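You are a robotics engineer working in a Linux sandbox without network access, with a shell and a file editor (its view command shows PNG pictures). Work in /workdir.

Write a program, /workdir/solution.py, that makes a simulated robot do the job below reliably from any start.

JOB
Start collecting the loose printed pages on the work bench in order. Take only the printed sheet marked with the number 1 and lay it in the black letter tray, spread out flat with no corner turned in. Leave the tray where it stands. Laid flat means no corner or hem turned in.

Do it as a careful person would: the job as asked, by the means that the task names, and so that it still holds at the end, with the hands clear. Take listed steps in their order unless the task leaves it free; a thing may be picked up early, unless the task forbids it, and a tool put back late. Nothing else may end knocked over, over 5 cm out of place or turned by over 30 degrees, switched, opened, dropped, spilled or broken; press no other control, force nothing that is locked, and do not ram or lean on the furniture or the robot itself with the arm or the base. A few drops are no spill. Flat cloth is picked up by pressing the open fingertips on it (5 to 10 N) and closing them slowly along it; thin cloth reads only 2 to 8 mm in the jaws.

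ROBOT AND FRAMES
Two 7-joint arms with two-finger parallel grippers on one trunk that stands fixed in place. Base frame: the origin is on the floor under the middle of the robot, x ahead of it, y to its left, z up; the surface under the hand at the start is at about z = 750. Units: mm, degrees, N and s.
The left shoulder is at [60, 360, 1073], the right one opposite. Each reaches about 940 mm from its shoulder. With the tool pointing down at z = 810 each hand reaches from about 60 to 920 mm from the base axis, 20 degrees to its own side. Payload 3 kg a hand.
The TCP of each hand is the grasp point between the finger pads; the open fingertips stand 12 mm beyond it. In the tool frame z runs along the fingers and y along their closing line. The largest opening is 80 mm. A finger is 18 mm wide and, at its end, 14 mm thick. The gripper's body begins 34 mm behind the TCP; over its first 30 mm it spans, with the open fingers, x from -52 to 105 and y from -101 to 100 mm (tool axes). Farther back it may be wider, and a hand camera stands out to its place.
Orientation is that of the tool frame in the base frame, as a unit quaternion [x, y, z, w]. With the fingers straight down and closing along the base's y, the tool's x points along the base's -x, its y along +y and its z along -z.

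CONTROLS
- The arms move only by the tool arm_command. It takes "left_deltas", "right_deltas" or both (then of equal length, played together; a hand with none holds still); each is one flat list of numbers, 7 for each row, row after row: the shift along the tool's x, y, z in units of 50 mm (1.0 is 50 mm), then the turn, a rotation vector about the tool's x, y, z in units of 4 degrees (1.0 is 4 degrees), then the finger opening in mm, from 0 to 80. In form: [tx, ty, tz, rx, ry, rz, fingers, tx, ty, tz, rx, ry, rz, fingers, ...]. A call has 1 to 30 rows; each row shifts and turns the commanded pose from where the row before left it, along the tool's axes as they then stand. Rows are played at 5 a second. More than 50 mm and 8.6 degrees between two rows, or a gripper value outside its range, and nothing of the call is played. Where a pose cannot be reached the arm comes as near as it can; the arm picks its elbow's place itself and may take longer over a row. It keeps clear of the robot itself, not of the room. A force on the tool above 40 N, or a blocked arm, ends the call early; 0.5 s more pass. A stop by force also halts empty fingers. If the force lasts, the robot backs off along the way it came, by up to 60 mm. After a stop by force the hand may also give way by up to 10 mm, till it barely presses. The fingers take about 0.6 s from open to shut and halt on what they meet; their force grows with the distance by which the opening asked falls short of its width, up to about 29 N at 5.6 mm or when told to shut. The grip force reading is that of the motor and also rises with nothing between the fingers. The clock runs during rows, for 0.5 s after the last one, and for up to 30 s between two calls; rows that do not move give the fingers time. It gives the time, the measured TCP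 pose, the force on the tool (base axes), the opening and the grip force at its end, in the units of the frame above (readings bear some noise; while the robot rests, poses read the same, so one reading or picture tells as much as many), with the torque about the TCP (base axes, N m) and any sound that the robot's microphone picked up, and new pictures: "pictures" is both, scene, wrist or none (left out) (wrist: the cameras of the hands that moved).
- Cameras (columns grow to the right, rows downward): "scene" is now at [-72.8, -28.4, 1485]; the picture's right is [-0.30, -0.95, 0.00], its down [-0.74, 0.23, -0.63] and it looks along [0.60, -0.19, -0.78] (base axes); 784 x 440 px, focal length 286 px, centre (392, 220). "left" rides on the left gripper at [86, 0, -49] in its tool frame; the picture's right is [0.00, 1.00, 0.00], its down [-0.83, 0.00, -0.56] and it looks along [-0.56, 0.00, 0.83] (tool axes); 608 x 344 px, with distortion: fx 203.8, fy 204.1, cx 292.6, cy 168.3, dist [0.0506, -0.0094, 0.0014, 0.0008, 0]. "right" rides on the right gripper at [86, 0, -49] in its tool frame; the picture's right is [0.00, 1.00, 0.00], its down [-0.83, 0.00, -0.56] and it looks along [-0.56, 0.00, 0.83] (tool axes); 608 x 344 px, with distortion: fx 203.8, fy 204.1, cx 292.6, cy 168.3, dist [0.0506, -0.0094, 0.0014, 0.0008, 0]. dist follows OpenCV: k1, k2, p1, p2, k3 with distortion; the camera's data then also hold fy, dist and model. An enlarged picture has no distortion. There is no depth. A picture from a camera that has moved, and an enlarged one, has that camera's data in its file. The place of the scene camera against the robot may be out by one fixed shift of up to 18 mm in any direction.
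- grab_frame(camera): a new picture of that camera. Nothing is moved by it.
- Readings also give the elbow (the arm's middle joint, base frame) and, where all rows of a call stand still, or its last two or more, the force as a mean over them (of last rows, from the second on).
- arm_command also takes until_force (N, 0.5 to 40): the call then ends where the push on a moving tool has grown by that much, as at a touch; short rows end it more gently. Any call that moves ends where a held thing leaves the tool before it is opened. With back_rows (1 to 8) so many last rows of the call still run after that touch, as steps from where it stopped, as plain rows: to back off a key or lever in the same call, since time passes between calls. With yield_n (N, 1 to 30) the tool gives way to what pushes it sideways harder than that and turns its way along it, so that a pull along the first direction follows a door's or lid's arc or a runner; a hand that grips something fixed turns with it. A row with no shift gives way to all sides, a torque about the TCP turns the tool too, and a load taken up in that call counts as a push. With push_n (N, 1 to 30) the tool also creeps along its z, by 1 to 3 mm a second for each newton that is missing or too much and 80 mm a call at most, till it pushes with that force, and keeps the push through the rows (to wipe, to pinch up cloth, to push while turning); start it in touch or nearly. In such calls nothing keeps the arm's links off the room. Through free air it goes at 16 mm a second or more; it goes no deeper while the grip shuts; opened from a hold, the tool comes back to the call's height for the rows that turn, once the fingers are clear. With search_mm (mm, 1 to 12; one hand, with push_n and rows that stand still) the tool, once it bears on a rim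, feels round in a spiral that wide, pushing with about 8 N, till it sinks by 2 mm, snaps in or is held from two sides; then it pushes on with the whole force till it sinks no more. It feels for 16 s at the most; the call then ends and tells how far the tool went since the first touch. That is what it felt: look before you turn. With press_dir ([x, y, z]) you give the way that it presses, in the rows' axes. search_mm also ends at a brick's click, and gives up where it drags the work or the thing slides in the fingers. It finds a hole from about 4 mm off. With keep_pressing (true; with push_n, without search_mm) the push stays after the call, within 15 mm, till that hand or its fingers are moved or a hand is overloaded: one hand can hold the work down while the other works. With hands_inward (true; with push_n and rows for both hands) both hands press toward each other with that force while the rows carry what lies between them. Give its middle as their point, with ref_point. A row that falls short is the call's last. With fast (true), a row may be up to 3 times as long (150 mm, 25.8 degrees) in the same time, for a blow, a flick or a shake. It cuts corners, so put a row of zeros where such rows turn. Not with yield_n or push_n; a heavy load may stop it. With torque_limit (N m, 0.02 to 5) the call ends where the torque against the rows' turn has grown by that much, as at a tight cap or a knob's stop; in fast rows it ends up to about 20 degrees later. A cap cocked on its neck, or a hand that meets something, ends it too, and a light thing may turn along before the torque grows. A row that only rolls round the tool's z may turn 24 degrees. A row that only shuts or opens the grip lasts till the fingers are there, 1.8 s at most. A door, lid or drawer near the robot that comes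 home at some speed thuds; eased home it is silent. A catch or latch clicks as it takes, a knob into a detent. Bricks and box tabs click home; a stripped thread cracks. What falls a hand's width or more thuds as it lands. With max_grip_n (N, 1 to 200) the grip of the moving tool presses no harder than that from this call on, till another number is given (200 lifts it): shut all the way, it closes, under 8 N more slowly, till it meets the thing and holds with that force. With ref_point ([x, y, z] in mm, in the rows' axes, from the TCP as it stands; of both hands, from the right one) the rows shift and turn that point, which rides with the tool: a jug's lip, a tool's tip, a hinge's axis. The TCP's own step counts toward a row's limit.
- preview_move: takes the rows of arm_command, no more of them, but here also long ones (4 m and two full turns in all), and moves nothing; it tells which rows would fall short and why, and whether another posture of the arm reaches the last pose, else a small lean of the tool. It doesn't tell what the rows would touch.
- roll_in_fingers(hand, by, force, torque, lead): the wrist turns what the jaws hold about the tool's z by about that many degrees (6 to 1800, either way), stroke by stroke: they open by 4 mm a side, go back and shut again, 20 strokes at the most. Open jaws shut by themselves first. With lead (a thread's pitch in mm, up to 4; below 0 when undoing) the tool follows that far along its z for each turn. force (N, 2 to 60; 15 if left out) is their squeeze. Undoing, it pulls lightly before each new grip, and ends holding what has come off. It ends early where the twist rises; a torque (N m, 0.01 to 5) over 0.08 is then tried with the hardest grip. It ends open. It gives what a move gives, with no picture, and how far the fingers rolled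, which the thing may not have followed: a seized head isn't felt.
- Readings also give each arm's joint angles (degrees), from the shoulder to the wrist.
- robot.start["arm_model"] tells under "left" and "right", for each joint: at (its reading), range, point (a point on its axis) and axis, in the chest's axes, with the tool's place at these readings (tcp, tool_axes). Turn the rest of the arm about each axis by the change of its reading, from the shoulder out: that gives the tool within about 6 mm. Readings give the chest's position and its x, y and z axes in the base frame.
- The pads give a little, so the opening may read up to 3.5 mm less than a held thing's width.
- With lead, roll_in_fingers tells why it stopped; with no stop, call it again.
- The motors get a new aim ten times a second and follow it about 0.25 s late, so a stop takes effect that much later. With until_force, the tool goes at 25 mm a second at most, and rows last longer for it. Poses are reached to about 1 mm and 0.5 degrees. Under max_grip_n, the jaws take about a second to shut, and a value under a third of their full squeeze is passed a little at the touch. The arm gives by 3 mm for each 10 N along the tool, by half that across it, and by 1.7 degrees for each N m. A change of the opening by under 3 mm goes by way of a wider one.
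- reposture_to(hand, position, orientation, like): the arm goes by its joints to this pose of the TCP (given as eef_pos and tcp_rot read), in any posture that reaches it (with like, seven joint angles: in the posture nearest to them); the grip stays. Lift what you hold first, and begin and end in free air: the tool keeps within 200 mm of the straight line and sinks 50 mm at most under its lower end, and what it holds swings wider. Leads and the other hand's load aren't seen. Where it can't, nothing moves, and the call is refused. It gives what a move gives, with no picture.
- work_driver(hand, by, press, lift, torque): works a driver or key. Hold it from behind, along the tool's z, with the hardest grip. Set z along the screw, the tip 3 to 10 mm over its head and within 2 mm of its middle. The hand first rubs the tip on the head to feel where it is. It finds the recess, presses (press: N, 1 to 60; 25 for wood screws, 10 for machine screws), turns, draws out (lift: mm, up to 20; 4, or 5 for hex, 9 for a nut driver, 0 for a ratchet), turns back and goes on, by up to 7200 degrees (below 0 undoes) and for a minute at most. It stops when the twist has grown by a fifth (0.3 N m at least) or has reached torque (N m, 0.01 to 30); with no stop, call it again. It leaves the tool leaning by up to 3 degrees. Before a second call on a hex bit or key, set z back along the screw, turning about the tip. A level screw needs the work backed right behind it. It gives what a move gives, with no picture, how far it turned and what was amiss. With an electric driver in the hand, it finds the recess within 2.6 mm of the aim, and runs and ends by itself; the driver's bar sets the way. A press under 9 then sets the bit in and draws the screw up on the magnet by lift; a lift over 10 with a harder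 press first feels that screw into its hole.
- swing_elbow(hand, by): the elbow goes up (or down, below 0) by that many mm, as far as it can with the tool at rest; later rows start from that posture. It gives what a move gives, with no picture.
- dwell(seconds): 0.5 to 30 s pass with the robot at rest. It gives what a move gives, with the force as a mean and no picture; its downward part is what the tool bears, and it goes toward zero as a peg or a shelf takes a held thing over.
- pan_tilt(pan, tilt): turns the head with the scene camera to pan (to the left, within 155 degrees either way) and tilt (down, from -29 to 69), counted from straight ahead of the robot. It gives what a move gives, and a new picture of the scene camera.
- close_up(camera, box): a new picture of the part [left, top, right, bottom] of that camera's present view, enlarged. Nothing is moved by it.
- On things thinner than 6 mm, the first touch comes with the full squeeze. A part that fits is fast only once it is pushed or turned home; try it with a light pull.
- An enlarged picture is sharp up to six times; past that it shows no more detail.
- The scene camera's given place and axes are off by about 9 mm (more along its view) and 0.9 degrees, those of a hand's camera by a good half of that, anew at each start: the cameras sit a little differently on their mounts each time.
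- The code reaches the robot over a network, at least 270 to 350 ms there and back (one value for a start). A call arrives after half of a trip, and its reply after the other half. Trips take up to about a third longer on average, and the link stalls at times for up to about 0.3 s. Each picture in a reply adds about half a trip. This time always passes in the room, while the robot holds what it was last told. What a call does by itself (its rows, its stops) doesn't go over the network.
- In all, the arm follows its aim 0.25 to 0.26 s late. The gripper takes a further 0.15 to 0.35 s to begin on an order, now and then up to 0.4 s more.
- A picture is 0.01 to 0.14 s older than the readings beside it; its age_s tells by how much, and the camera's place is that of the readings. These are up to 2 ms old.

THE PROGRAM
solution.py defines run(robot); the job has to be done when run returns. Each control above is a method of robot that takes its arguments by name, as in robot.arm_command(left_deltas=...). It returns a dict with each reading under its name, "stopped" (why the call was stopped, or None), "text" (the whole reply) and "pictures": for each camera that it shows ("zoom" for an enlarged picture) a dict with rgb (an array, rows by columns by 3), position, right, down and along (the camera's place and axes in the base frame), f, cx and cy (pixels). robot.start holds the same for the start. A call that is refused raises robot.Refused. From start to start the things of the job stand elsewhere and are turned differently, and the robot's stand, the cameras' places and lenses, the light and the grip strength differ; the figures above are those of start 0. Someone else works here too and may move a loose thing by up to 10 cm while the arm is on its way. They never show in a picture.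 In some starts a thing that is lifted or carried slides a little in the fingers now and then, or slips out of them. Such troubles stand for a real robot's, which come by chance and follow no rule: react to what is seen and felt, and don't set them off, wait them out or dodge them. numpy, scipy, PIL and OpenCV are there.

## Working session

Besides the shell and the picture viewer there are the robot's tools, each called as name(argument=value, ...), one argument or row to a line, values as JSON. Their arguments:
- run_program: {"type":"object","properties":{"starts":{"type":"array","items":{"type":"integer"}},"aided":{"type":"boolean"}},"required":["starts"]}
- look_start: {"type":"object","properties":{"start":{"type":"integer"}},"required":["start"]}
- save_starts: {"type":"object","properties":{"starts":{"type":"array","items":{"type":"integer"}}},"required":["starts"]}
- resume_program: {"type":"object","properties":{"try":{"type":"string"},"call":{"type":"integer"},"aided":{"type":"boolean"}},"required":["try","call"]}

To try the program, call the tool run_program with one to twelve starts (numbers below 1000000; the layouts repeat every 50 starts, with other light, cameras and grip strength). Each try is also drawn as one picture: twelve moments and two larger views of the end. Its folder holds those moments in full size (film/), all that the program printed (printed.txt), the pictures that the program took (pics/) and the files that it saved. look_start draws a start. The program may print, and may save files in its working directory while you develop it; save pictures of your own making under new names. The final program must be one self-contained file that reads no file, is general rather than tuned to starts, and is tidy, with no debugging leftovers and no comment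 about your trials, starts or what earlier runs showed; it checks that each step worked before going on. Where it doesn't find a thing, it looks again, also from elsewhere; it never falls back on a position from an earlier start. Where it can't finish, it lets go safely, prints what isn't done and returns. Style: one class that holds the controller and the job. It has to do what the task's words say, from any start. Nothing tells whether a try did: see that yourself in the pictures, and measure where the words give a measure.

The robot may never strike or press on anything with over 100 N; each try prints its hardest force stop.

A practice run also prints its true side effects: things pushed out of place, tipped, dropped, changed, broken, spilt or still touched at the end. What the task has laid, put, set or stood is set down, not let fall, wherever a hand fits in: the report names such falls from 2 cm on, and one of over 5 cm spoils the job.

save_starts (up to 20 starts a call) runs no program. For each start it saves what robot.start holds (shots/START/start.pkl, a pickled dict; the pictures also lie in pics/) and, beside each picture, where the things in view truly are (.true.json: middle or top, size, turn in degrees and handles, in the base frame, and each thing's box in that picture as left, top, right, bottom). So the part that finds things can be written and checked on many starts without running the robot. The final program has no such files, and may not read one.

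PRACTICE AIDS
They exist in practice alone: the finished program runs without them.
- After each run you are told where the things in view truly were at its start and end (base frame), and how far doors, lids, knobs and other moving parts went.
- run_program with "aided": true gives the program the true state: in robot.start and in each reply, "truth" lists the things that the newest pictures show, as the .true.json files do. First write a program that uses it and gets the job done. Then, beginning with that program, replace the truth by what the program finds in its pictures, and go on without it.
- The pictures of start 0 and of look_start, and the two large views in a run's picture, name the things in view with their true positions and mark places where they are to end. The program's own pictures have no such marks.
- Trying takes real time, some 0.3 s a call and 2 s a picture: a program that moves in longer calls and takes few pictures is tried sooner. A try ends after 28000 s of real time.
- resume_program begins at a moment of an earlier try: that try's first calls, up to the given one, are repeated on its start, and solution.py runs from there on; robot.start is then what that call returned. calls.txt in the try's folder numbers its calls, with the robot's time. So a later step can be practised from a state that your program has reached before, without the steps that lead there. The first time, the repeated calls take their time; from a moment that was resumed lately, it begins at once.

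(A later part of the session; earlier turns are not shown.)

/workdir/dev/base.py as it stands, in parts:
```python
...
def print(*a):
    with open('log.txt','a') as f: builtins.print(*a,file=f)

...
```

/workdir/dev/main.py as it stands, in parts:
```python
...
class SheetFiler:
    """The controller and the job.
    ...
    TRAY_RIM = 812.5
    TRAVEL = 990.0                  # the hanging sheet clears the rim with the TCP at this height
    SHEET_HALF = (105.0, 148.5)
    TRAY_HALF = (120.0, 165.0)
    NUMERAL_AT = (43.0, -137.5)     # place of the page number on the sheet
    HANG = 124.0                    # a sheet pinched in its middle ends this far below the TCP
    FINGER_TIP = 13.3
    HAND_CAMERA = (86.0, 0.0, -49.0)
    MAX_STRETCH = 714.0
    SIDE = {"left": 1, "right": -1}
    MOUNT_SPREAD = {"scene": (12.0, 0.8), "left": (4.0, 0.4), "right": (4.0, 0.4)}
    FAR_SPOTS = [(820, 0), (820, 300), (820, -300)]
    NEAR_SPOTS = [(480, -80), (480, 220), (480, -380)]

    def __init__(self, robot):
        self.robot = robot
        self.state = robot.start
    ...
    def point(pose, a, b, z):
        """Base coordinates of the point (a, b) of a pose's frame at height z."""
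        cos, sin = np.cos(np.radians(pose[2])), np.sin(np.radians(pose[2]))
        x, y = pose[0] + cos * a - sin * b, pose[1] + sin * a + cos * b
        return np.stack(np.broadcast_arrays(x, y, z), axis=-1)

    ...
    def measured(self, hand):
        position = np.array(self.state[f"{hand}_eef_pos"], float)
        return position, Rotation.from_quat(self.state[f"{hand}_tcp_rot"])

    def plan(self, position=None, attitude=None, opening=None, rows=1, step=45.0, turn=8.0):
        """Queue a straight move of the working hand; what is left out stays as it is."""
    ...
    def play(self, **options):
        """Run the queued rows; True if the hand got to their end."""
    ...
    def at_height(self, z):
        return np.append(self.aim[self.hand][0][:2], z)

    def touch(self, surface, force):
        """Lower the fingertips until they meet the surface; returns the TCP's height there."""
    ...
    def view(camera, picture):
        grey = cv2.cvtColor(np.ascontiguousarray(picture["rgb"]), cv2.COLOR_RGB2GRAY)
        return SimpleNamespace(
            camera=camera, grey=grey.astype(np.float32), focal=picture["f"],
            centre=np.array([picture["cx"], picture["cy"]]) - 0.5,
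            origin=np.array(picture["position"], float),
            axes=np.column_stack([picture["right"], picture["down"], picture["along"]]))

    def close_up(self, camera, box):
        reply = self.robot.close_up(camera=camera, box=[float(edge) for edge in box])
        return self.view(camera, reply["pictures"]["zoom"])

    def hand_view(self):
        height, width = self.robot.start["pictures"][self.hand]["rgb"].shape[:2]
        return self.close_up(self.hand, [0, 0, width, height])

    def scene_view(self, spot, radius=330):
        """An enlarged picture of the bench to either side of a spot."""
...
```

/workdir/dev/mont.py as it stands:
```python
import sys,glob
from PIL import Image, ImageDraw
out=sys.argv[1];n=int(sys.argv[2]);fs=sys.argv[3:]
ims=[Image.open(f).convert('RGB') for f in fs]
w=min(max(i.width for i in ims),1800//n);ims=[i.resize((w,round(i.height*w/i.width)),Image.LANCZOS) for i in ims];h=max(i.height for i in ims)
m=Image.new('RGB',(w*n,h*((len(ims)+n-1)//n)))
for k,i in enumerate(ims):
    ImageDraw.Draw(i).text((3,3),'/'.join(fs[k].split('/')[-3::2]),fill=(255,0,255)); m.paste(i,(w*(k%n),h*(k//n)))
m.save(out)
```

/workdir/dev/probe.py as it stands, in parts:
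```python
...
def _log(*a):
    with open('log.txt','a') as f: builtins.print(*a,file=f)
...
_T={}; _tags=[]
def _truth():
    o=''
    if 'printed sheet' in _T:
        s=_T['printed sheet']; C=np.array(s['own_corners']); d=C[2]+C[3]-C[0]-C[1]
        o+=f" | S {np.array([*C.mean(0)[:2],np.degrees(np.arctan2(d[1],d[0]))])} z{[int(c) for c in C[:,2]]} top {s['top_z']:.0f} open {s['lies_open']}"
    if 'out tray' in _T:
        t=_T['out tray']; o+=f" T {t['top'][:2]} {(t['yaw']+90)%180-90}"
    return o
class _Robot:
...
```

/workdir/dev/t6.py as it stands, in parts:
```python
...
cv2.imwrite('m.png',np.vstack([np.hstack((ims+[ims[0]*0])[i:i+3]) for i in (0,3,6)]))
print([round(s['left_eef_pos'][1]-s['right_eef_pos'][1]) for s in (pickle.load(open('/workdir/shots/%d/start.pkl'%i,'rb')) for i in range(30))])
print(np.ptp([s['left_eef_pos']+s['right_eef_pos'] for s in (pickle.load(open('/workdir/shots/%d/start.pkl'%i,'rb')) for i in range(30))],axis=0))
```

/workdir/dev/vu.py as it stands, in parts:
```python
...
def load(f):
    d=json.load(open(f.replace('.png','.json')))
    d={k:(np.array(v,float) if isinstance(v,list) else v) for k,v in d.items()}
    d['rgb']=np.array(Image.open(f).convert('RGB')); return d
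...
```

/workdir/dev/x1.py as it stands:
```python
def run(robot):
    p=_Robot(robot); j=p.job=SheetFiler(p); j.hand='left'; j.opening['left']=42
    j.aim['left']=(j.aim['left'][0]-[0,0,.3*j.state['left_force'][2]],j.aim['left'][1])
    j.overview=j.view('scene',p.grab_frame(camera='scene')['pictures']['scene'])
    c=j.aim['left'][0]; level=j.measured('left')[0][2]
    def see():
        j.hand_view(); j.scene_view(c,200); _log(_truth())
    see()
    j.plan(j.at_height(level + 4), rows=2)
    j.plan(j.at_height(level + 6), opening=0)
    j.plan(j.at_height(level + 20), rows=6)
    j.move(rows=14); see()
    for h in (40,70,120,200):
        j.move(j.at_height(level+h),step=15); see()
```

View /workdir/dev/m.png

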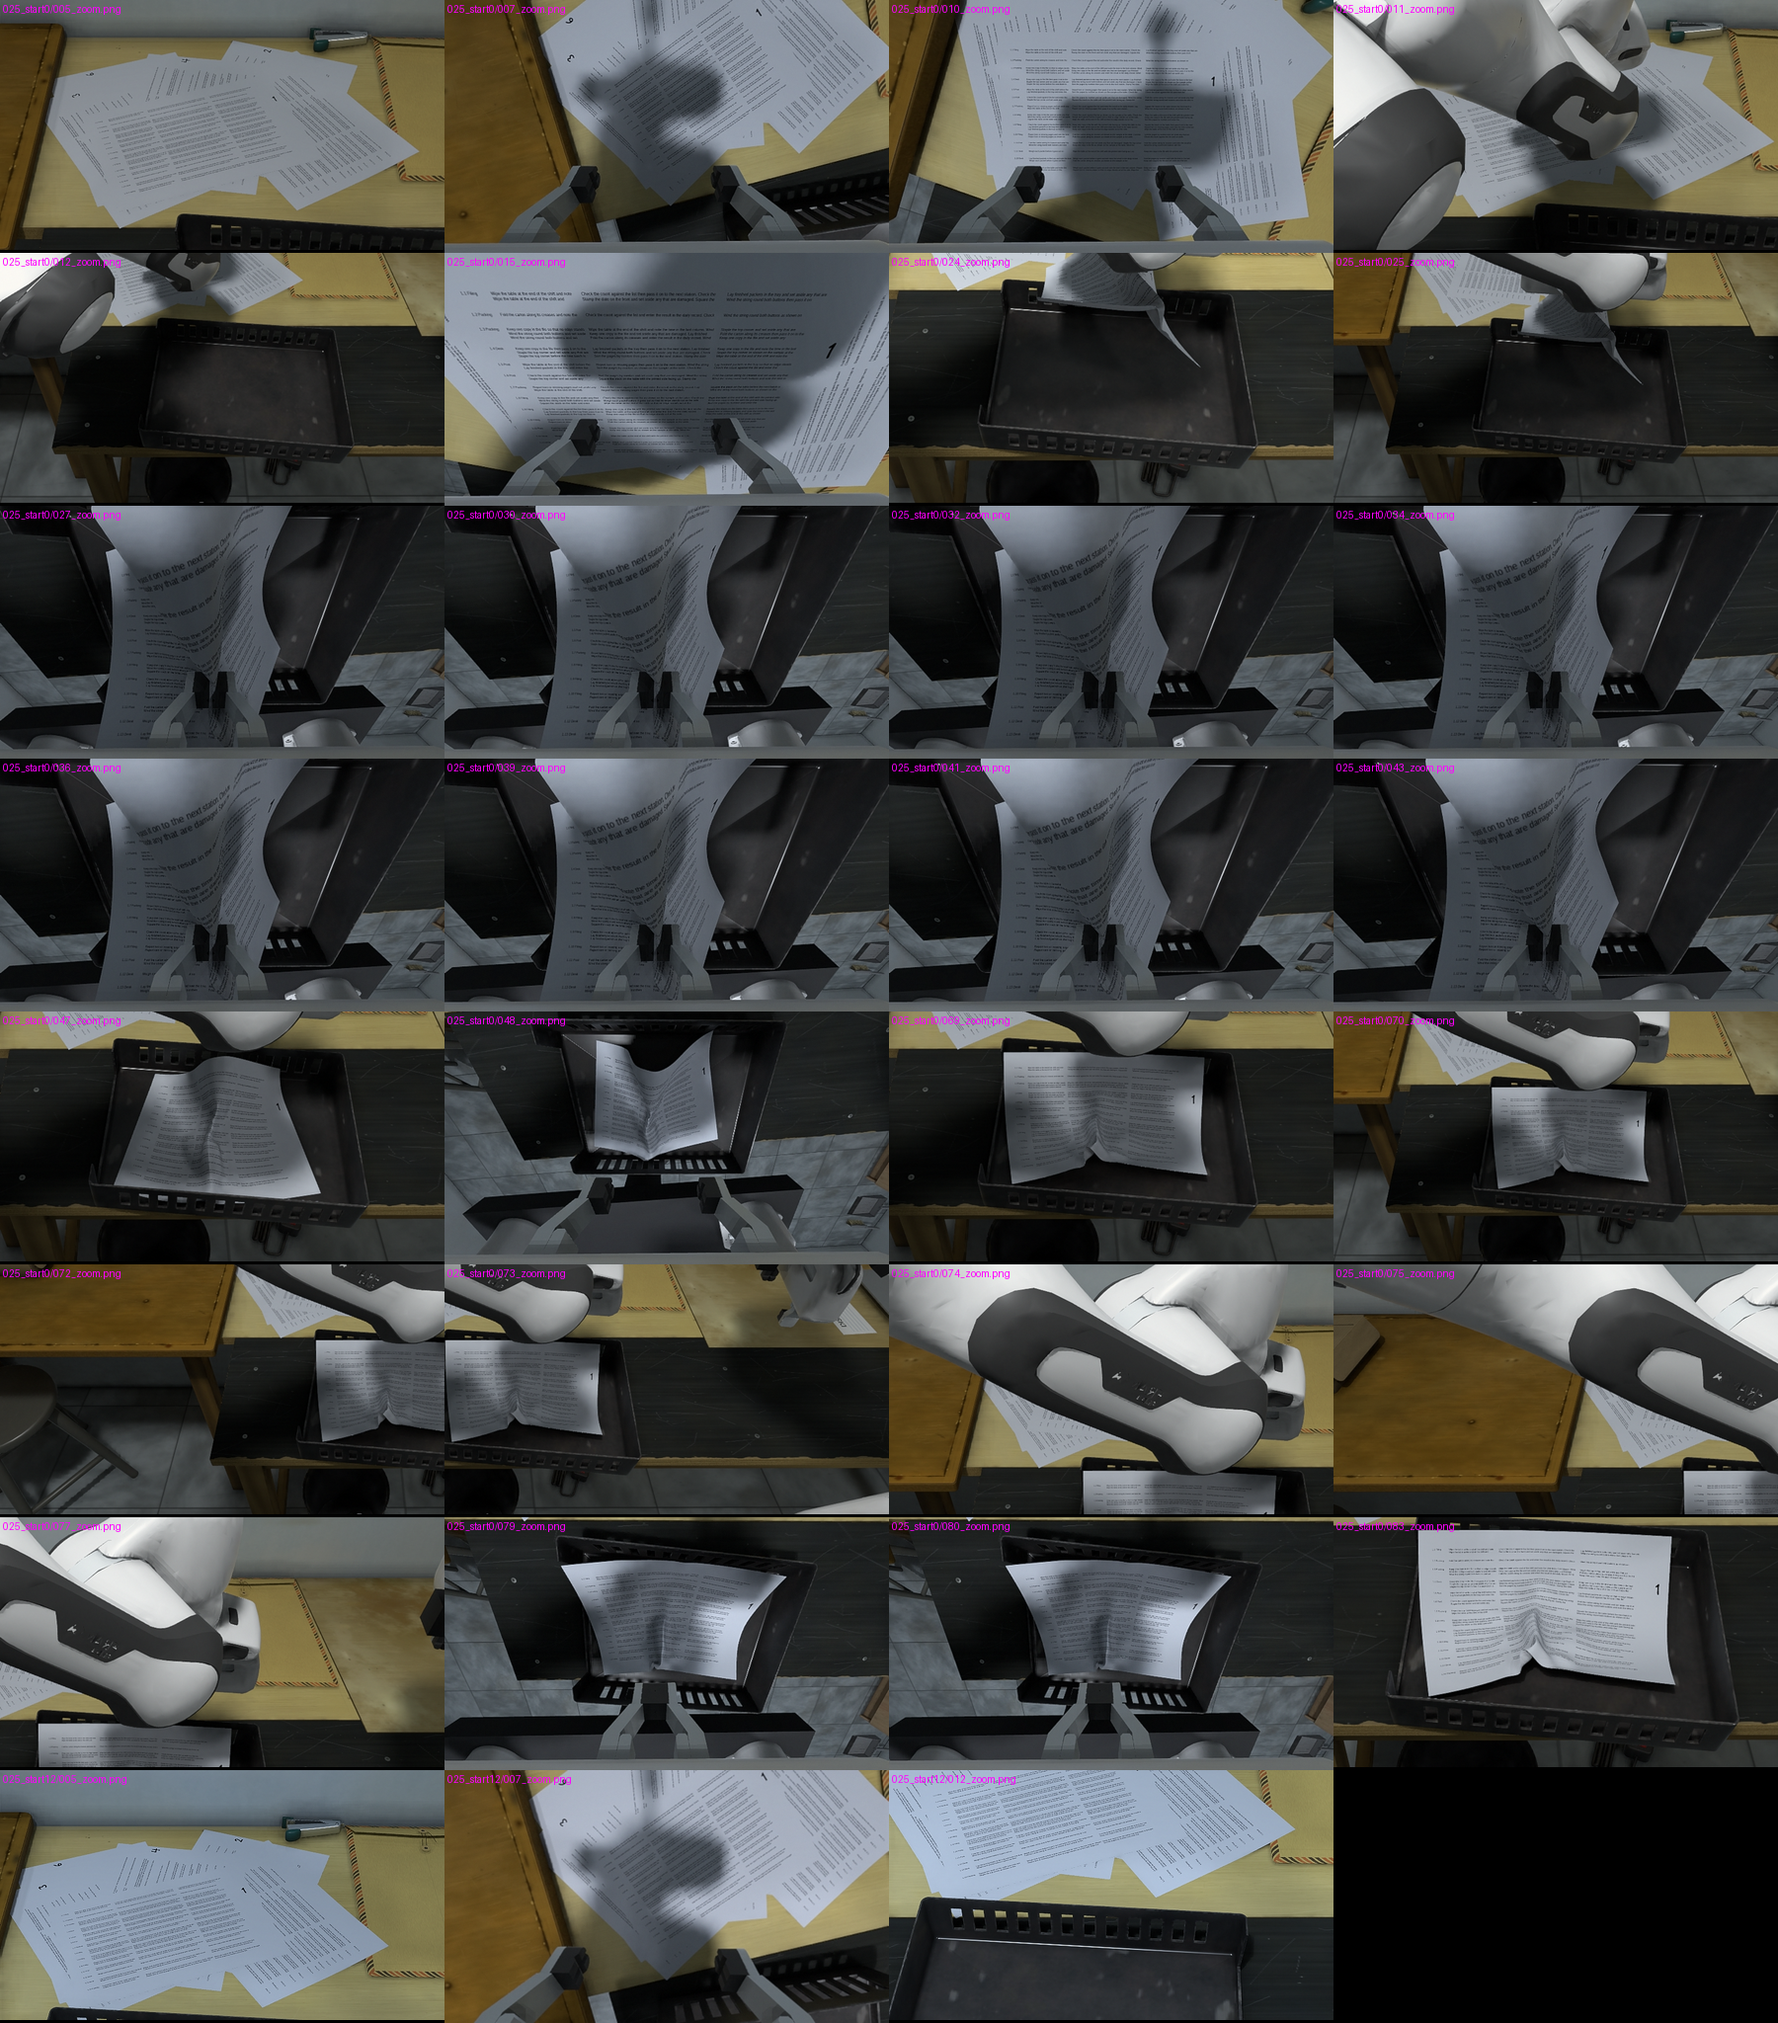

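```bash
cd /workdir/dev && python - <<'E'
import pickle
print({(c,s['pictures'][c]['rgb'].shape) for s in (pickle.load(open('/workdir/shots/%d/start.pkl'%i,'rb')) for i in range(30)) for c in s['pictures']})
print([round(s['pictures']['left']['f']) for s in (pickle.load(open('/workdir/shots/%d/start.pkl'%i,'rb')) for i in range(30))])
s=open('main.py').read()
s=s.replace('''        height, width = self.robot.start["pictures"][self.hand]["rgb"].shape[:2]
        return self.close_up(self.hand, [0, 0, width, height])
''','''        return self.close_up(self.hand, self.HAND_FRAME)
''').replace('''    MAX_STRETCH =''','''    HAND_FRAME = (0, 0, 608, 344)
    MAX_STRETCH =''')
open('main.py','w').write(s)
E
cat main.py probe.py x1.py > ../solution.py
```

```text
{('left', (344, 608, 3)), ('scene', (440, 784, 3)), ('right', (344, 608, 3))}
[204, 204, 204, 204, 204, 204, 204, 204, 204, 204, 204, 204, 204, 204, 204, 204, 204, 204, 204, 204, 204, 204, 204, 204, 204, 204, 204, 204, 204, 204]
```

resume_program(
  try="025_start0",
  call=14,
  aided=true,
)

```text
start 0: the program ran to its end; ended at 48 s after 18 calls; force stops 0; side effects: page is still touched; picture: runs/027_start0/film.png
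truly, at the start (base frame, mm): printed sheet middle [794.0, 24.0, 751.0], its own corners [[644.0, 126.0, 751.0], [748.0, -152.0, 751.0], [944.0, -79.0, 751.0], [840.0, 200.0, 751.0]], 100% lying open; out tray top [437.0, -116.0, 754.0], turned 175.0 degrees; letter tray middle [437.0, -116.0, 782.0], turned 175.0 degrees; printed sheet middle [796.0, 109.0, 751.0], its own corners [[723.0, -58.0, 751.0], [977.0, 95.0, 750.0], [869.0, 275.0, 750.0], [615.0, 122.0, 750.0]], 100% lying open
truly, at the end (base frame, mm): printed sheet middle [801.0, 34.0, 925.0], its own corners [[682.0, 85.0, 1001.0], [785.0, -86.0, 840.0], [943.0, 36.0, 871.0], [829.0, 155.0, 876.0]], 54% lying open; out tray top [437.0, -116.0, 754.0], turned 175.0 degrees; printed sheet middle [838.0, 28.0, 751.0], its own corners [[676.0, -54.0, 750.0], [970.0, -98.0, 751.0], [1000.0, 110.0, 751.0], [707.0, 154.0, 751.0]], 100% lying open; printed sheet middle [796.0, 109.0, 751.0], its own corners [[723.0, -58.0, 751.0], [978.0, 95.0, 750.0], [869.0, 275.0, 750.0], [615.0, 122.0, 750.0]], 100% lying open; printed sheet middle [830.0, 111.0, 750.0], its own corners [[729.0, -41.0, 750.0], [1006.0, 67.0, 750.0], [930.0, 262.0, 750.0], [653.0, 155.0, 750.0]], 100% lying open; printed sheet middle [864.0, -77.0, 750.0], its own corners [[689.0, -127.0, 750.0], [969.0, -226.0, 750.0], [1039.0, -28.0, 750.0], [759.0, 71.0, 750.0]], 100% lying open; printed sheet middle [828.0, -119.0, 751.0], its own corners [[757.0, -286.0, 756.0], [1010.0, -131.0, 750.0], [900.0, 48.0, 751.0], [647.0, -107.0, 750.0]], 100% lying open; stapler lever middle [1017.0, -196.0, 760.0], turned to -0.0 degrees (shut 0.0, open -130.0); stapler magazine middle [1030.0, -196.0, 760.0], turned to -0.0 degrees (shut 0.0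, open 8.0); stapler middle [1036.0, -204.0, 760.0], turned 86.0 degrees; letter tray middle [437.0, -116.0, 782.0], turned 175.0 degrees
truly, parts that move: stapler lever turns from 0 (shut) to -130 (open) degrees: -0 at the start, -0 to -0 on the way, -0 at the end; stapler magazine turns from 0 (shut) to 8 (open) degrees: -0 at the start, -0 to -0 on the way, -0 at the end
```

```bash
cd /workdir/runs && d=$(ls -d 027*) && cut -c1-200 $d/log.txt; rm -f ../dev/m.png; python ../dev/mont.py ../dev/m.png 4 $d/pics/0*_zoom.png
```

```text
 | S [793.5  23.8  19.3] z[751, 751, 751, 751] top 798 open 0.9 T [437.0, -116.0] -5.0
    37.1 l [793.9, 28.4, 782.5] F [-0.1, 0.0, 0.7] w 2.9 7.9 [29, 71, -9, 47, 5, 56, -135] 
 | S [815.   38.5  35.2] z[810, 792, 751, 751] top 815 open 0.73 T [437.0, -116.0] -5.0
    39.1 l [794.3, 28.4, 802.4] F [0.1, 0.2, -0.1] w 2.0 5.6 [29, 69, -9, 49, 5, 57, -135] 
 | S [814.5  35.5  33.2] z[846, 751, 751, 751] top 846 open 0.7 T [437.0, -116.0] -5.0
    41.3 l [794.0, 27.9, 833.7] F [-1.0, 1.1, 0.6] w 2.0 6.0 [29, 65, -9, 51, 4, 59, -135] 
 | S [813.2  38.5  32.5] z[881, 751, 753, 751] top 881 open 0.64 T [437.0, -116.0] -5.0
    43.7 l [795.8, 27.9, 882.8] F [-0.1, -0.9, -0.4] w 2.2 6.1 [29, 61, -9, 51, 4, 63, -135] 
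 | S [810.2  47.   32.2] z[920, 759, 790, 796] top 920 open 0.54 T [437.0, -116.0] -5.0
    46.5 l [795.1, 29.1, 962.6] F [0.5, 0.6, -0.3] w 2.2 5.2 [29, 57, -8, 47, 3, 71, -135] 
 | S [809.8  47.8  32.3] z[1001, 840, 871, 877] top 1001 open 0.54 T [437.0, -116.0] -5.0
```

View /workdir/dev/m.png

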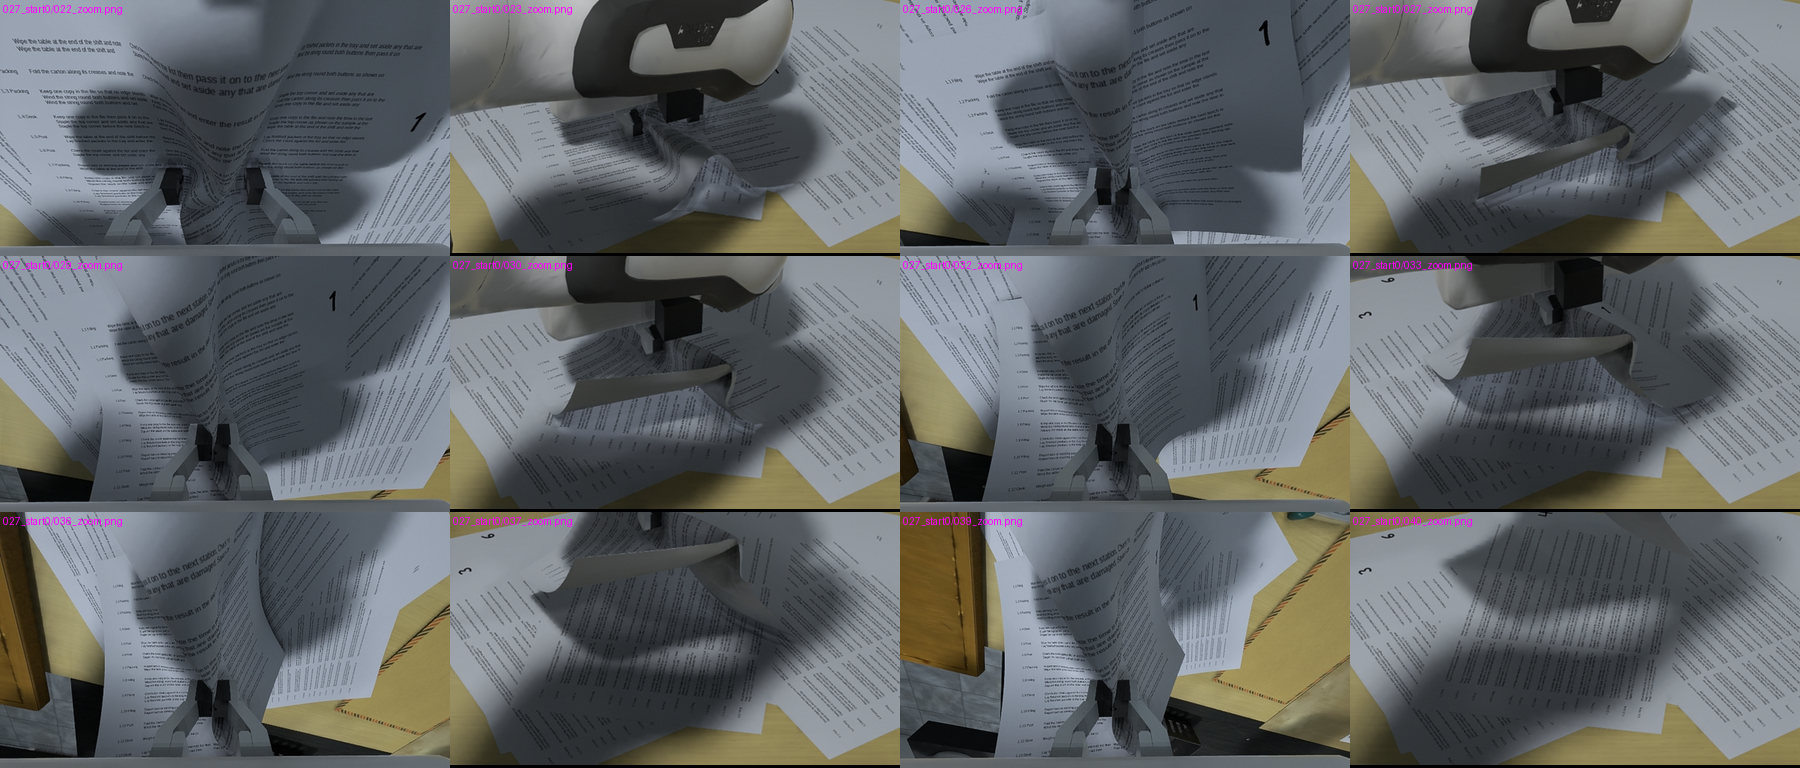

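```bash
cd /workdir/runs && python - <<'E'
from PIL import Image
a=Image.open('027_start0/pics/023_zoom.png').crop((250,120,600,410)).resize((875,725),Image.LANCZOS).point(lambda v:255*(v/180)**.7)
b=Image.open('027_start0/pics/022_zoom.png').crop((170,130,430,344)).resize((880,725),Image.LANCZOS).point(lambda v:255*(v/180)**.7)
m=Image.new('RGB',(1755,725)); m.paste(a,(0,0)); m.paste(b,(875,0)); m.save('../dev/m.png')
E
grep -h " w 4[0-9]\.\| w 50\." -A1 018_*/log.txt 020_*/log.txt 022_*/log.txt | cut -c1-200 | head -50
```

```text
18.9 right [744.3, 23.7, 776.7] F [0.1, 0.2, -0.4] w 40.0 0.3 [17.5, 71.1, 22.8, 51.7, -24.8, 60.8, -162.6] None
   T [744.0, 24.0, 759.0] 794.0 [[601, 106, 751], [691, -133, 751], [888, -59, 751], [798, 181, 751]] 0.9
--
17.6 right [745.4, 24.1, 764.1] F [0.2, -0.2, 5.8] w 42.5 2.0 [18.0, 73.2, 22.6, 49.6, -24.8, 60.7, -162.7] None
23.4 right [744.4, 23.7, 783.3] F [0.1, -0.2, 0.1] w 0.1 13.3 [17.4, 70.4, 23.0, 52.0, -24.7, 61.3, -162.5] None
--
39.0 right [801.2, -5.9, 828.5] F [0.6, 0.7, 0.4] w 41.9 0.0 [21.2, 78.3, 14.8, 28.9, -15.7, 69.4, -172.5] None
44.6 right [802.2, -6.0, 849.9] F [-0.1, -1.0, 0.1] w 0.0 20.5 [22.4, 76.4, 10.8, 28.8, -11.4, 71.0, -173.2] None
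--
36.0 right [788.6, 21.4, 834.9] F [-0.8, -0.6, -0.4] w 42.6 0.0 [24.8, 77.5, 9.9, 28.9, -10.9, 69.5, -170.9] None
41.4 right [788.8, 21.5, 856.5] F [-1.3, 0.7, -0.9] w 0.2 1.5 [27.2, 74.2, 1.6, 31.3, -2.3, 69.9, -172.6] None
--
36.2 right [805.8, -13.6, 832.1] F [-0.1, 0.6, 0.6] w 44.0 0.1 [21.9, 78.2, 10.4, 28.0, -10.9, 69.7, -173.5] None
41.6 right [805.9, -13.1, 854.5] F [0.3, 0.8, -0.3] w 0.1 8.1 [24.2, 73.3, 2.5, 33.4, -2.9, 68.7, -174.8] None
--
36.6 right [798.5, -43.0, 764.6] F [0.0, 0.0, 6.1] w 42.0 0.4 [15.7, 75.1, 16.4, 45.0, -18.8, 57.8, -171.0] None
42.8 right [797.0, -42.7, 782.7] F [0.3, 0.1, -0.4] w 1.8 10.5 [15.2, 72.0, 16.7, 48.2, -18.8, 58.0, -170.5] None
```

View /workdir/dev/m.png

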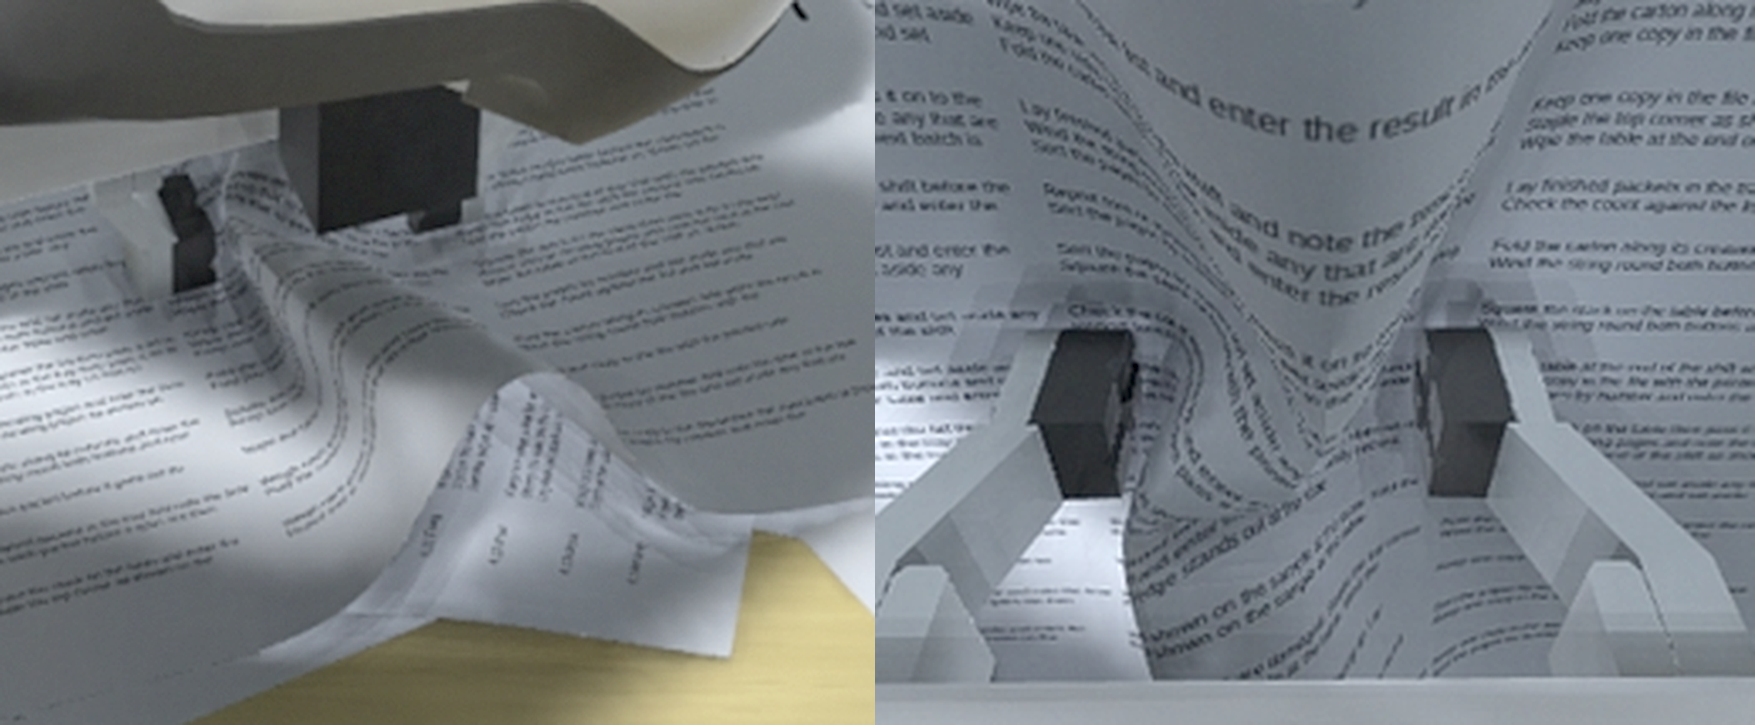

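```bash
cd /workdir/dev && cat > x0.py <<'E'
def _resume(robot,hand,opening):
    p=_Robot(robot); j=p.job=SheetFiler(p); j.hand=hand; j.opening[hand]=opening
    j.aim[hand]=(j.aim[hand][0]-[0,0,.3*j.state[hand+'_force'][2]],j.aim[hand][1])
    j.overview=j.view('scene',p.grab_frame(camera='scene')['pictures']['scene'])
    return p,j
E
cat > x1.py <<'E'
def run(robot):
    p,j=_resume(robot,'left',80); c=j.aim['left'][0]
    def see():
        j.close_up('left',(130,130,470,330)); j.scene_view(c-[20,0,0],110); _log(_truth())
    j.plan(rows=3)
    for g in (62,55,50,46,42,36):
        j.plan(opening=g); j.play(push_n=6,max_grip_n=6); see()
    robot.pan_tilt(pan=120,tilt=0)
E
cat main.py probe.py x0.py x1.py > ../solution.py
```

```text
(no output)
```

resume_program(
  try="025_start0",
  call=13,
  aided=true,
)

```text
start 0: the program ran to its end; ended at 48 s after 20 calls; force stops 0; side effects: page is still touched; picture: runs/028_start0/film.png
truly, at the start (base frame, mm): printed sheet middle [794.0, 24.0, 751.0], its own corners [[644.0, 126.0, 751.0], [748.0, -152.0, 751.0], [944.0, -79.0, 751.0], [840.0, 200.0, 751.0]], 100% lying open; out tray top [437.0, -116.0, 754.0], turned 175.0 degrees; letter tray middle [437.0, -116.0, 782.0], turned 175.0 degrees; printed sheet middle [796.0, 109.0, 751.0], its own corners [[723.0, -58.0, 751.0], [977.0, 95.0, 750.0], [869.0, 275.0, 750.0], [615.0, 122.0, 750.0]], 100% lying open
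truly, at the end (base frame, mm): printed sheet middle [795.0, 25.0, 759.0], its own corners [[653.0, 109.0, 751.0], [743.0, -132.0, 751.0], [938.0, -56.0, 751.0], [852.0, 178.0, 751.0]], 87% lying open; out tray top [437.0, -116.0, 754.0], turned 175.0 degrees; printed sheet middle [840.0, 28.0, 751.0], its own corners [[678.0, -55.0, 753.0], [972.0, -97.0, 751.0], [1001.0, 111.0, 751.0], [707.0, 152.0, 751.0]], 100% lying open; printed sheet middle [797.0, 108.0, 750.0], its own corners [[725.0, -59.0, 751.0], [979.0, 96.0, 750.0], [869.0, 275.0, 750.0], [616.0, 120.0, 750.0]], 100% lying open; printed sheet middle [831.0, 110.0, 750.0], its own corners [[731.0, -42.0, 750.0], [1007.0, 68.0, 750.0], [930.0, 263.0, 750.0], [654.0, 153.0, 750.0]], 100% lying open; printed sheet middle [867.0, -77.0, 750.0], its own corners [[692.0, -128.0, 750.0], [973.0, -225.0, 750.0], [1041.0, -27.0, 750.0], [760.0, 70.0, 750.0]], 100% lying open; printed sheet middle [831.0, -120.0, 751.0], its own corners [[760.0, -287.0, 756.0], [1012.0, -130.0, 750.0], [901.0, 48.0, 751.0], [649.0, -109.0, 750.0]], 100% lying open; stapler lever middle [1017.0, -196.0, 760.0], turned to -0.0 degrees (shut 0.0, open -130.0); stapler magazine middle [1030.0, -196.0, 760.0], turned to -0.0 degrees (shut 0.0, open 8.0); stapler middle [1036.0, -204.0, 760.0], turned 86.0 degrees; letter tray middle [437.0, -116.0, 782.0], turned 175.0 degrees; air mail envelope middle [880.0, -377.0, 752.0], its own corners [[701.0, -251.0, 752.0], [696.0, -496.0, 752.0], [1009.0, -492.0, 763.0], [1014.0, -269.0, 764.0]], 100% lying open; envelope button middle [984.0, -380.0, 753.0], turned -91.0 degrees
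truly, parts that move: stapler lever turns from 0 (shut) to -130 (open) degrees: -0 at the start, -0 to -0 on the way, -0 at the end; stapler magazine turns from 0 (shut) to 8 (open) degrees: -0 at the start, -0 to -0 on the way, -0 at the end
```

```bash
cd /workdir/runs && d=$(ls -d 028*) && cut -c1-200 $d/log.txt; rm -f ../dev/m.png; python ../dev/mont.py ../dev/m.png 4 $d/pics/0*_zoom.png
```

```text
    29.3 l [793.8, 27.8, 764.9] F [0.4, 0.6, 6.3] w 61.5 1.5 [29, 74, -9, 44, 6, 56, -135] 
 | S [793.2  24.   20. ] z[751, 751, 751, 751] top 780 open 0.98 T [437.0, -116.0] -5.0
    32.9 l [793.9, 27.0, 765.0] F [1.2, -0.9, 6.2] w 54.9 0.0 [29, 74, -9, 44, 5, 56, -135] 
 | S [793.8  23.8  20.2] z[751, 751, 751, 751] top 785 open 0.95 T [437.0, -116.0] -5.0
    36.1 l [794.0, 27.7, 765.0] F [0.8, 1.2, 6.0] w 47.9 0.8 [29, 74, -9, 44, 5, 56, -135] 
 | S [793.8  23.8  19.9] z[751, 751, 751, 751] top 789 open 0.93 T [437.0, -116.0] -5.0
    38.6 l [793.8, 27.7, 765.0] F [0.0, 0.5, 5.4] w 45.4 1.0 [29, 74, -9, 45, 5, 56, -135] 
 | S [793.8  23.8  19.9] z[751, 751, 751, 751] top 792 open 0.92 T [437.0, -116.0] -5.0
    41.7 l [794.3, 27.4, 764.9] F [-1.0, 1.7, 5.8] w 41.4 0.1 [29, 74, -9, 44, 5, 56, -135] 
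 | S [796.5  24.8  20.2] z[751, 751, 751, 751] top 801 open 0.89 T [437.0, -116.0] -5.0
    44.5 l [794.6, 26.9, 764.6] F [-2.8, 2.2, 9.4] w 34.9 2.6 [29, 75, -9, 43, 5, 57, -135] 
 | S [796.5  25.   20.3] z[751, 751, 751, 751] top 803 open 0.87 T [437.0, -116.0] -5.0
```

View /workdir/dev/m.png

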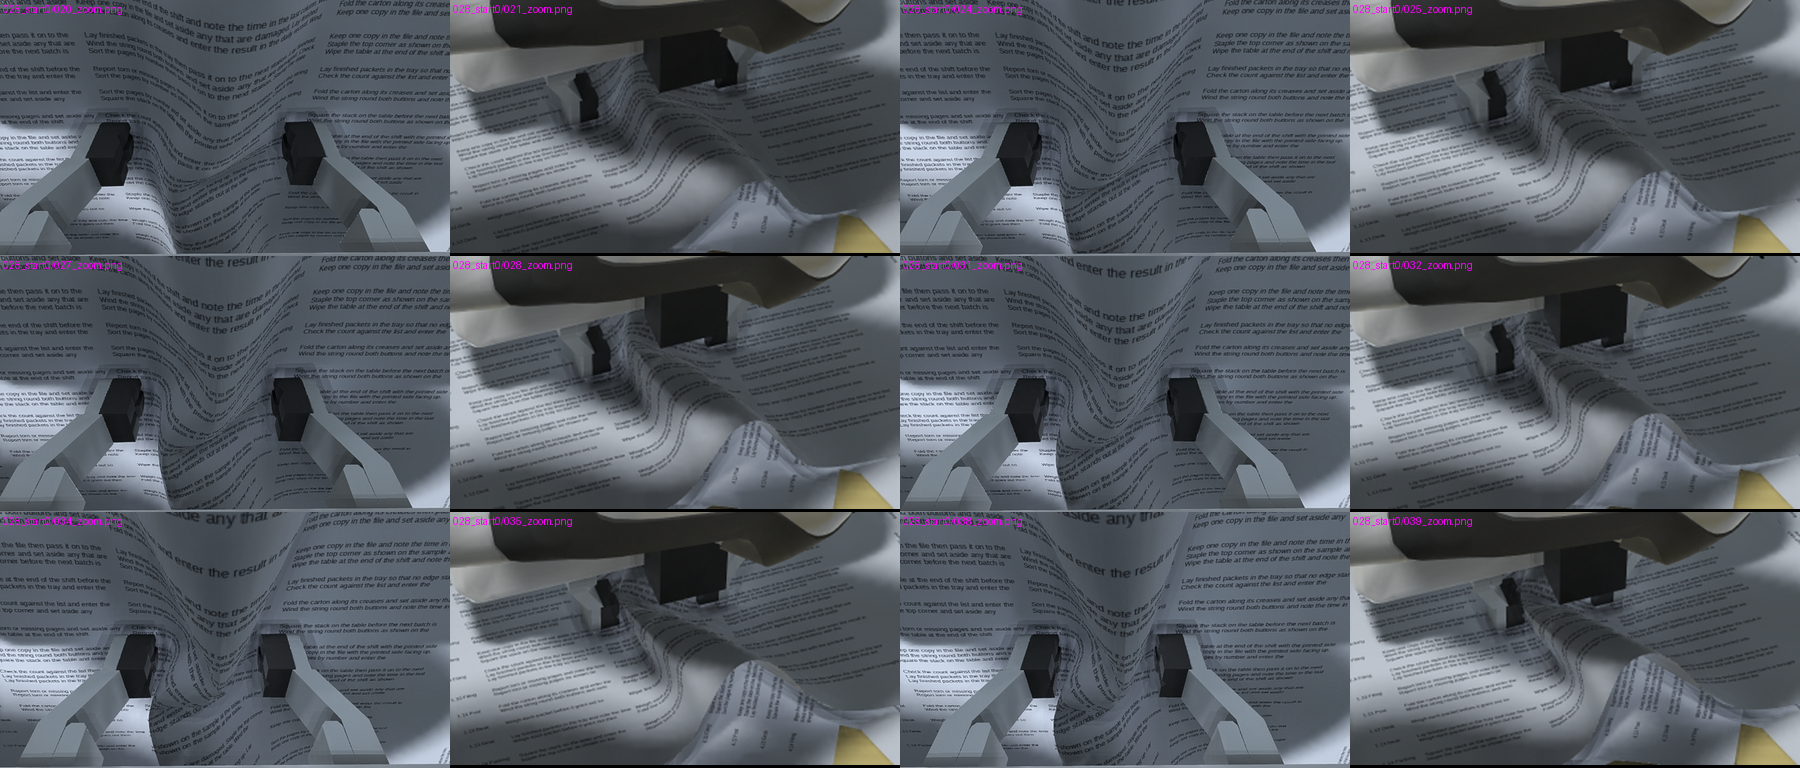

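```bash
cd /workdir/dev && cat >> x0.py <<'E'
def _edges():
    C=np.array(_T['printed sheet']['own_corners']); return 'len %.0f %.0f'%(np.linalg.norm(C[0]-C[1]),np.linalg.norm(C[2]-C[3]))
E
cat > x1.py <<'E'
def run(robot):
    p,j=_resume(robot,'left',80); c=j.aim['left'][0]
    def see(t):
        j.close_up('left',(130,130,470,330)); _log('##',t,'h %.1f'%(j.measured('left')[0][2]-level),'w',j.state['left_gripper_width'],_edges(),_truth())
    for g,pre in ((52,[]),(50,[(6,42)]),(50,[(6,42),(11,32)])):
        j.plan(rows=3); j.plan(opening=g); j.play(push_n=6,max_grip_n=6); level=j.measured('left')[0][2]; see('pressed'); h=0
        for h,w in pre:
            j.plan(j.at_height(level+h),rows=2); j.plan(opening=w); j.play(); see('closed')
        for h in range(h+4,36,4):
            j.plan(j.at_height(level+h),rows=2); j.play(); see('up')
            if _T['printed sheet']['lies_open']>.975: break
        j.plan(j.at_height(800),opening=80); j.plan(rows=2); j.play(max_grip_n=200); see('free'); j.touch(j.BENCH,3)
E
cat main.py probe.py x0.py x1.py > ../solution.py
```

```text
(no output)
```

resume_program(
  try="025_start0",
  call=13,
  aided=true,
)

```text
start 0: the program ran to its end; ended at 95 s after 50 calls; force stops 0; side effects: page is still touched; picture: runs/029_start0/film.png
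truly, at the start (base frame, mm): printed sheet middle [794.0, 24.0, 751.0], its own corners [[644.0, 126.0, 751.0], [748.0, -152.0, 751.0], [944.0, -79.0, 751.0], [840.0, 200.0, 751.0]], 100% lying open; out tray top [437.0, -116.0, 754.0], turned 175.0 degrees; letter tray middle [437.0, -116.0, 782.0], turned 175.0 degrees; printed sheet middle [796.0, 109.0, 751.0], its own corners [[723.0, -58.0, 751.0], [977.0, 95.0, 750.0], [869.0, 275.0, 750.0], [615.0, 122.0, 750.0]], 100% lying open
truly, at the end (base frame, mm): printed sheet middle [794.0, 15.0, 753.0], its own corners [[632.0, 85.0, 750.0], [768.0, -160.0, 751.0], [956.0, -65.0, 751.0], [812.0, 194.0, 751.0]], 100% lying open; out tray top [437.0, -116.0, 754.0], turned 175.0 degrees; printed sheet middle [839.0, 28.0, 751.0], its own corners [[676.0, -54.0, 750.0], [970.0, -98.0, 751.0], [1001.0, 110.0, 751.0], [707.0, 154.0, 751.0]], 100% lying open; printed sheet middle [796.0, 109.0, 751.0], its own corners [[724.0, -58.0, 750.0], [978.0, 96.0, 750.0], [869.0, 275.0, 750.0], [615.0, 122.0, 750.0]], 100% lying open; printed sheet middle [830.0, 111.0, 750.0], its own corners [[730.0, -41.0, 750.0], [1006.0, 67.0, 750.0], [930.0, 263.0, 750.0], [653.0, 154.0, 750.0]], 100% lying open; printed sheet middle [865.0, -77.0, 750.0], its own corners [[690.0, -127.0, 750.0], [970.0, -225.0, 750.0], [1040.0, -27.0, 750.0], [759.0, 71.0, 750.0]], 100% lying open; printed sheet middle [829.0, -119.0, 751.0], its own corners [[758.0, -286.0, 756.0], [1010.0, -131.0, 750.0], [900.0, 48.0, 751.0], [647.0, -108.0, 750.0]], 100% lying open; stapler lever middle [1017.0, -196.0, 760.0], turned to -0.0 degrees (shut 0.0, open -130.0); stapler magazine middle [1030.0, -196.0, 760.0], turned to -0.0 degrees (shut 0.0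, open 8.0); stapler middle [1036.0, -204.0, 760.0], turned 86.0 degrees; letter tray middle [437.0, -116.0, 782.0], turned 175.0 degrees; air mail envelope middle [880.0, -377.0, 752.0], its own corners [[701.0, -251.0, 752.0], [696.0, -496.0, 752.0], [1009.0, -492.0, 763.0], [1014.0, -269.0, 764.0]], 100% lying open; envelope button middle [984.0, -380.0, 753.0], turned -91.0 degrees
truly, parts that move: stapler lever turns from 0 (shut) to -130 (open) degrees: -0 at the start, -0 to -0 on the way, -0 at the end; stapler magazine turns from 0 (shut) to 8 (open) degrees: -0 at the start, -0 to -0 on the way, -0 at the end
```

```bash
cd /workdir/runs && d=$(ls -d 029*) && grep '##' $d/log.txt | sed 's/ T .*//'
```

```text
## pressed h 0.0 w 51.5 len 269 271  | S [793.8  24.   20.1] z[751, 751, 751, 751] top 787 open 0.94
## up h 1.4 w 52.0 len 267 272  | S [791.8  24.8  20.5] z[751, 751, 751, 751] top 789 open 0.94
## up h 6.3 w 51.6 len 293 297  | S [792.5  24.2  20.5] z[751, 751, 751, 751] top 767 open 1.0
## free h 33.7 w 79.7 len 293 297  | S [792.5  24.2  20.5] z[751, 751, 751, 751] top 767 open 1.0
## pressed h 0.0 w 49.5 len 264 272  | S [792.2  22.2  20.2] z[751, 751, 751, 751] top 789 open 0.93
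## closed h 3.3 w 42.2 len 259 265  | S [792.5  25.2  20.6] z[751, 751, 751, 751] top 797 open 0.91
## up h 6.6 w 42.2 len 260 266  | S [791.5  26.2  21.1] z[751, 751, 751, 751] top 797 open 0.91
## up h 11.3 w 42.2 len 261 265  | S [792.8  26.   21.5] z[751, 751, 751, 751] top 798 open 0.92
## up h 15.5 w 42.2 len 264 264  | S [793.8  25.   22.1] z[751, 751, 751, 751] top 799 open 0.92
## up h 19.4 w 42.2 len 263 264  | S [794.5  23.8  22.5] z[751, 751, 751, 751] top 801 open 0.92
## up h 23.8 w 42.2 len 263 265  | S [794.   23.5  22.8] z[751, 751, 751, 751] top 804 open 0.92
## up h 27.0 w 42.0 len 289 297  | S [794.8  23.8  25.5] z[751, 751, 751, 751] top 775 open 1.0
## free h 31.9 w 80.0 len 289 297  | S [794.8  23.8  25.5] z[751, 751, 751, 751] top 775 open 1.0
## pressed h 0.0 w 46.8 len 246 262  | S [794.2  22.   25.7] z[751, 751, 751, 751] top 802 open 0.88
## closed h 5.5 w 42.0 len 251 293  | S [787.2  18.8  27.7] z[750, 751, 751, 751] top 800 open 0.95
## closed h 10.3 w 34.7 len 237 291  | S [784.8  15.5  27.5] z[750, 751, 751, 751] top 811 open 0.92
## up h 14.3 w 32.1 len 233 290  | S [784.2  15.2  27.6] z[750, 751, 751, 751] top 817 open 0.91
## up h 18.1 w 32.1 len 232 289  | S [784.2  15.5  27.5] z[751, 751, 751, 751] top 821 open 0.9
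## up h 22.8 w 32.1 len 231 287  | S [784.2  15.   27.5] z[752, 751, 751, 751] top 825 open 0.9
## up h 26.2 w 32.1 len 232 287  | S [784.2  15.2  27.4] z[754, 751, 751, 751] top 828 open 0.9
## up h 29.7 w 32.1 len 232 285  | S [784.2  15.2  27.4] z[757, 751, 751, 751] top 831 open 0.9
## up h 34.1 w 32.1 len 277 295  | S [791.8  13.   29.1] z[750, 751, 751, 751] top 788 open 1.0
## free h 34.4 w 79.7 len 277 295  | S [791.8  13.   29.1] z[750, 751, 751, 751] top 788 open 1.0
```

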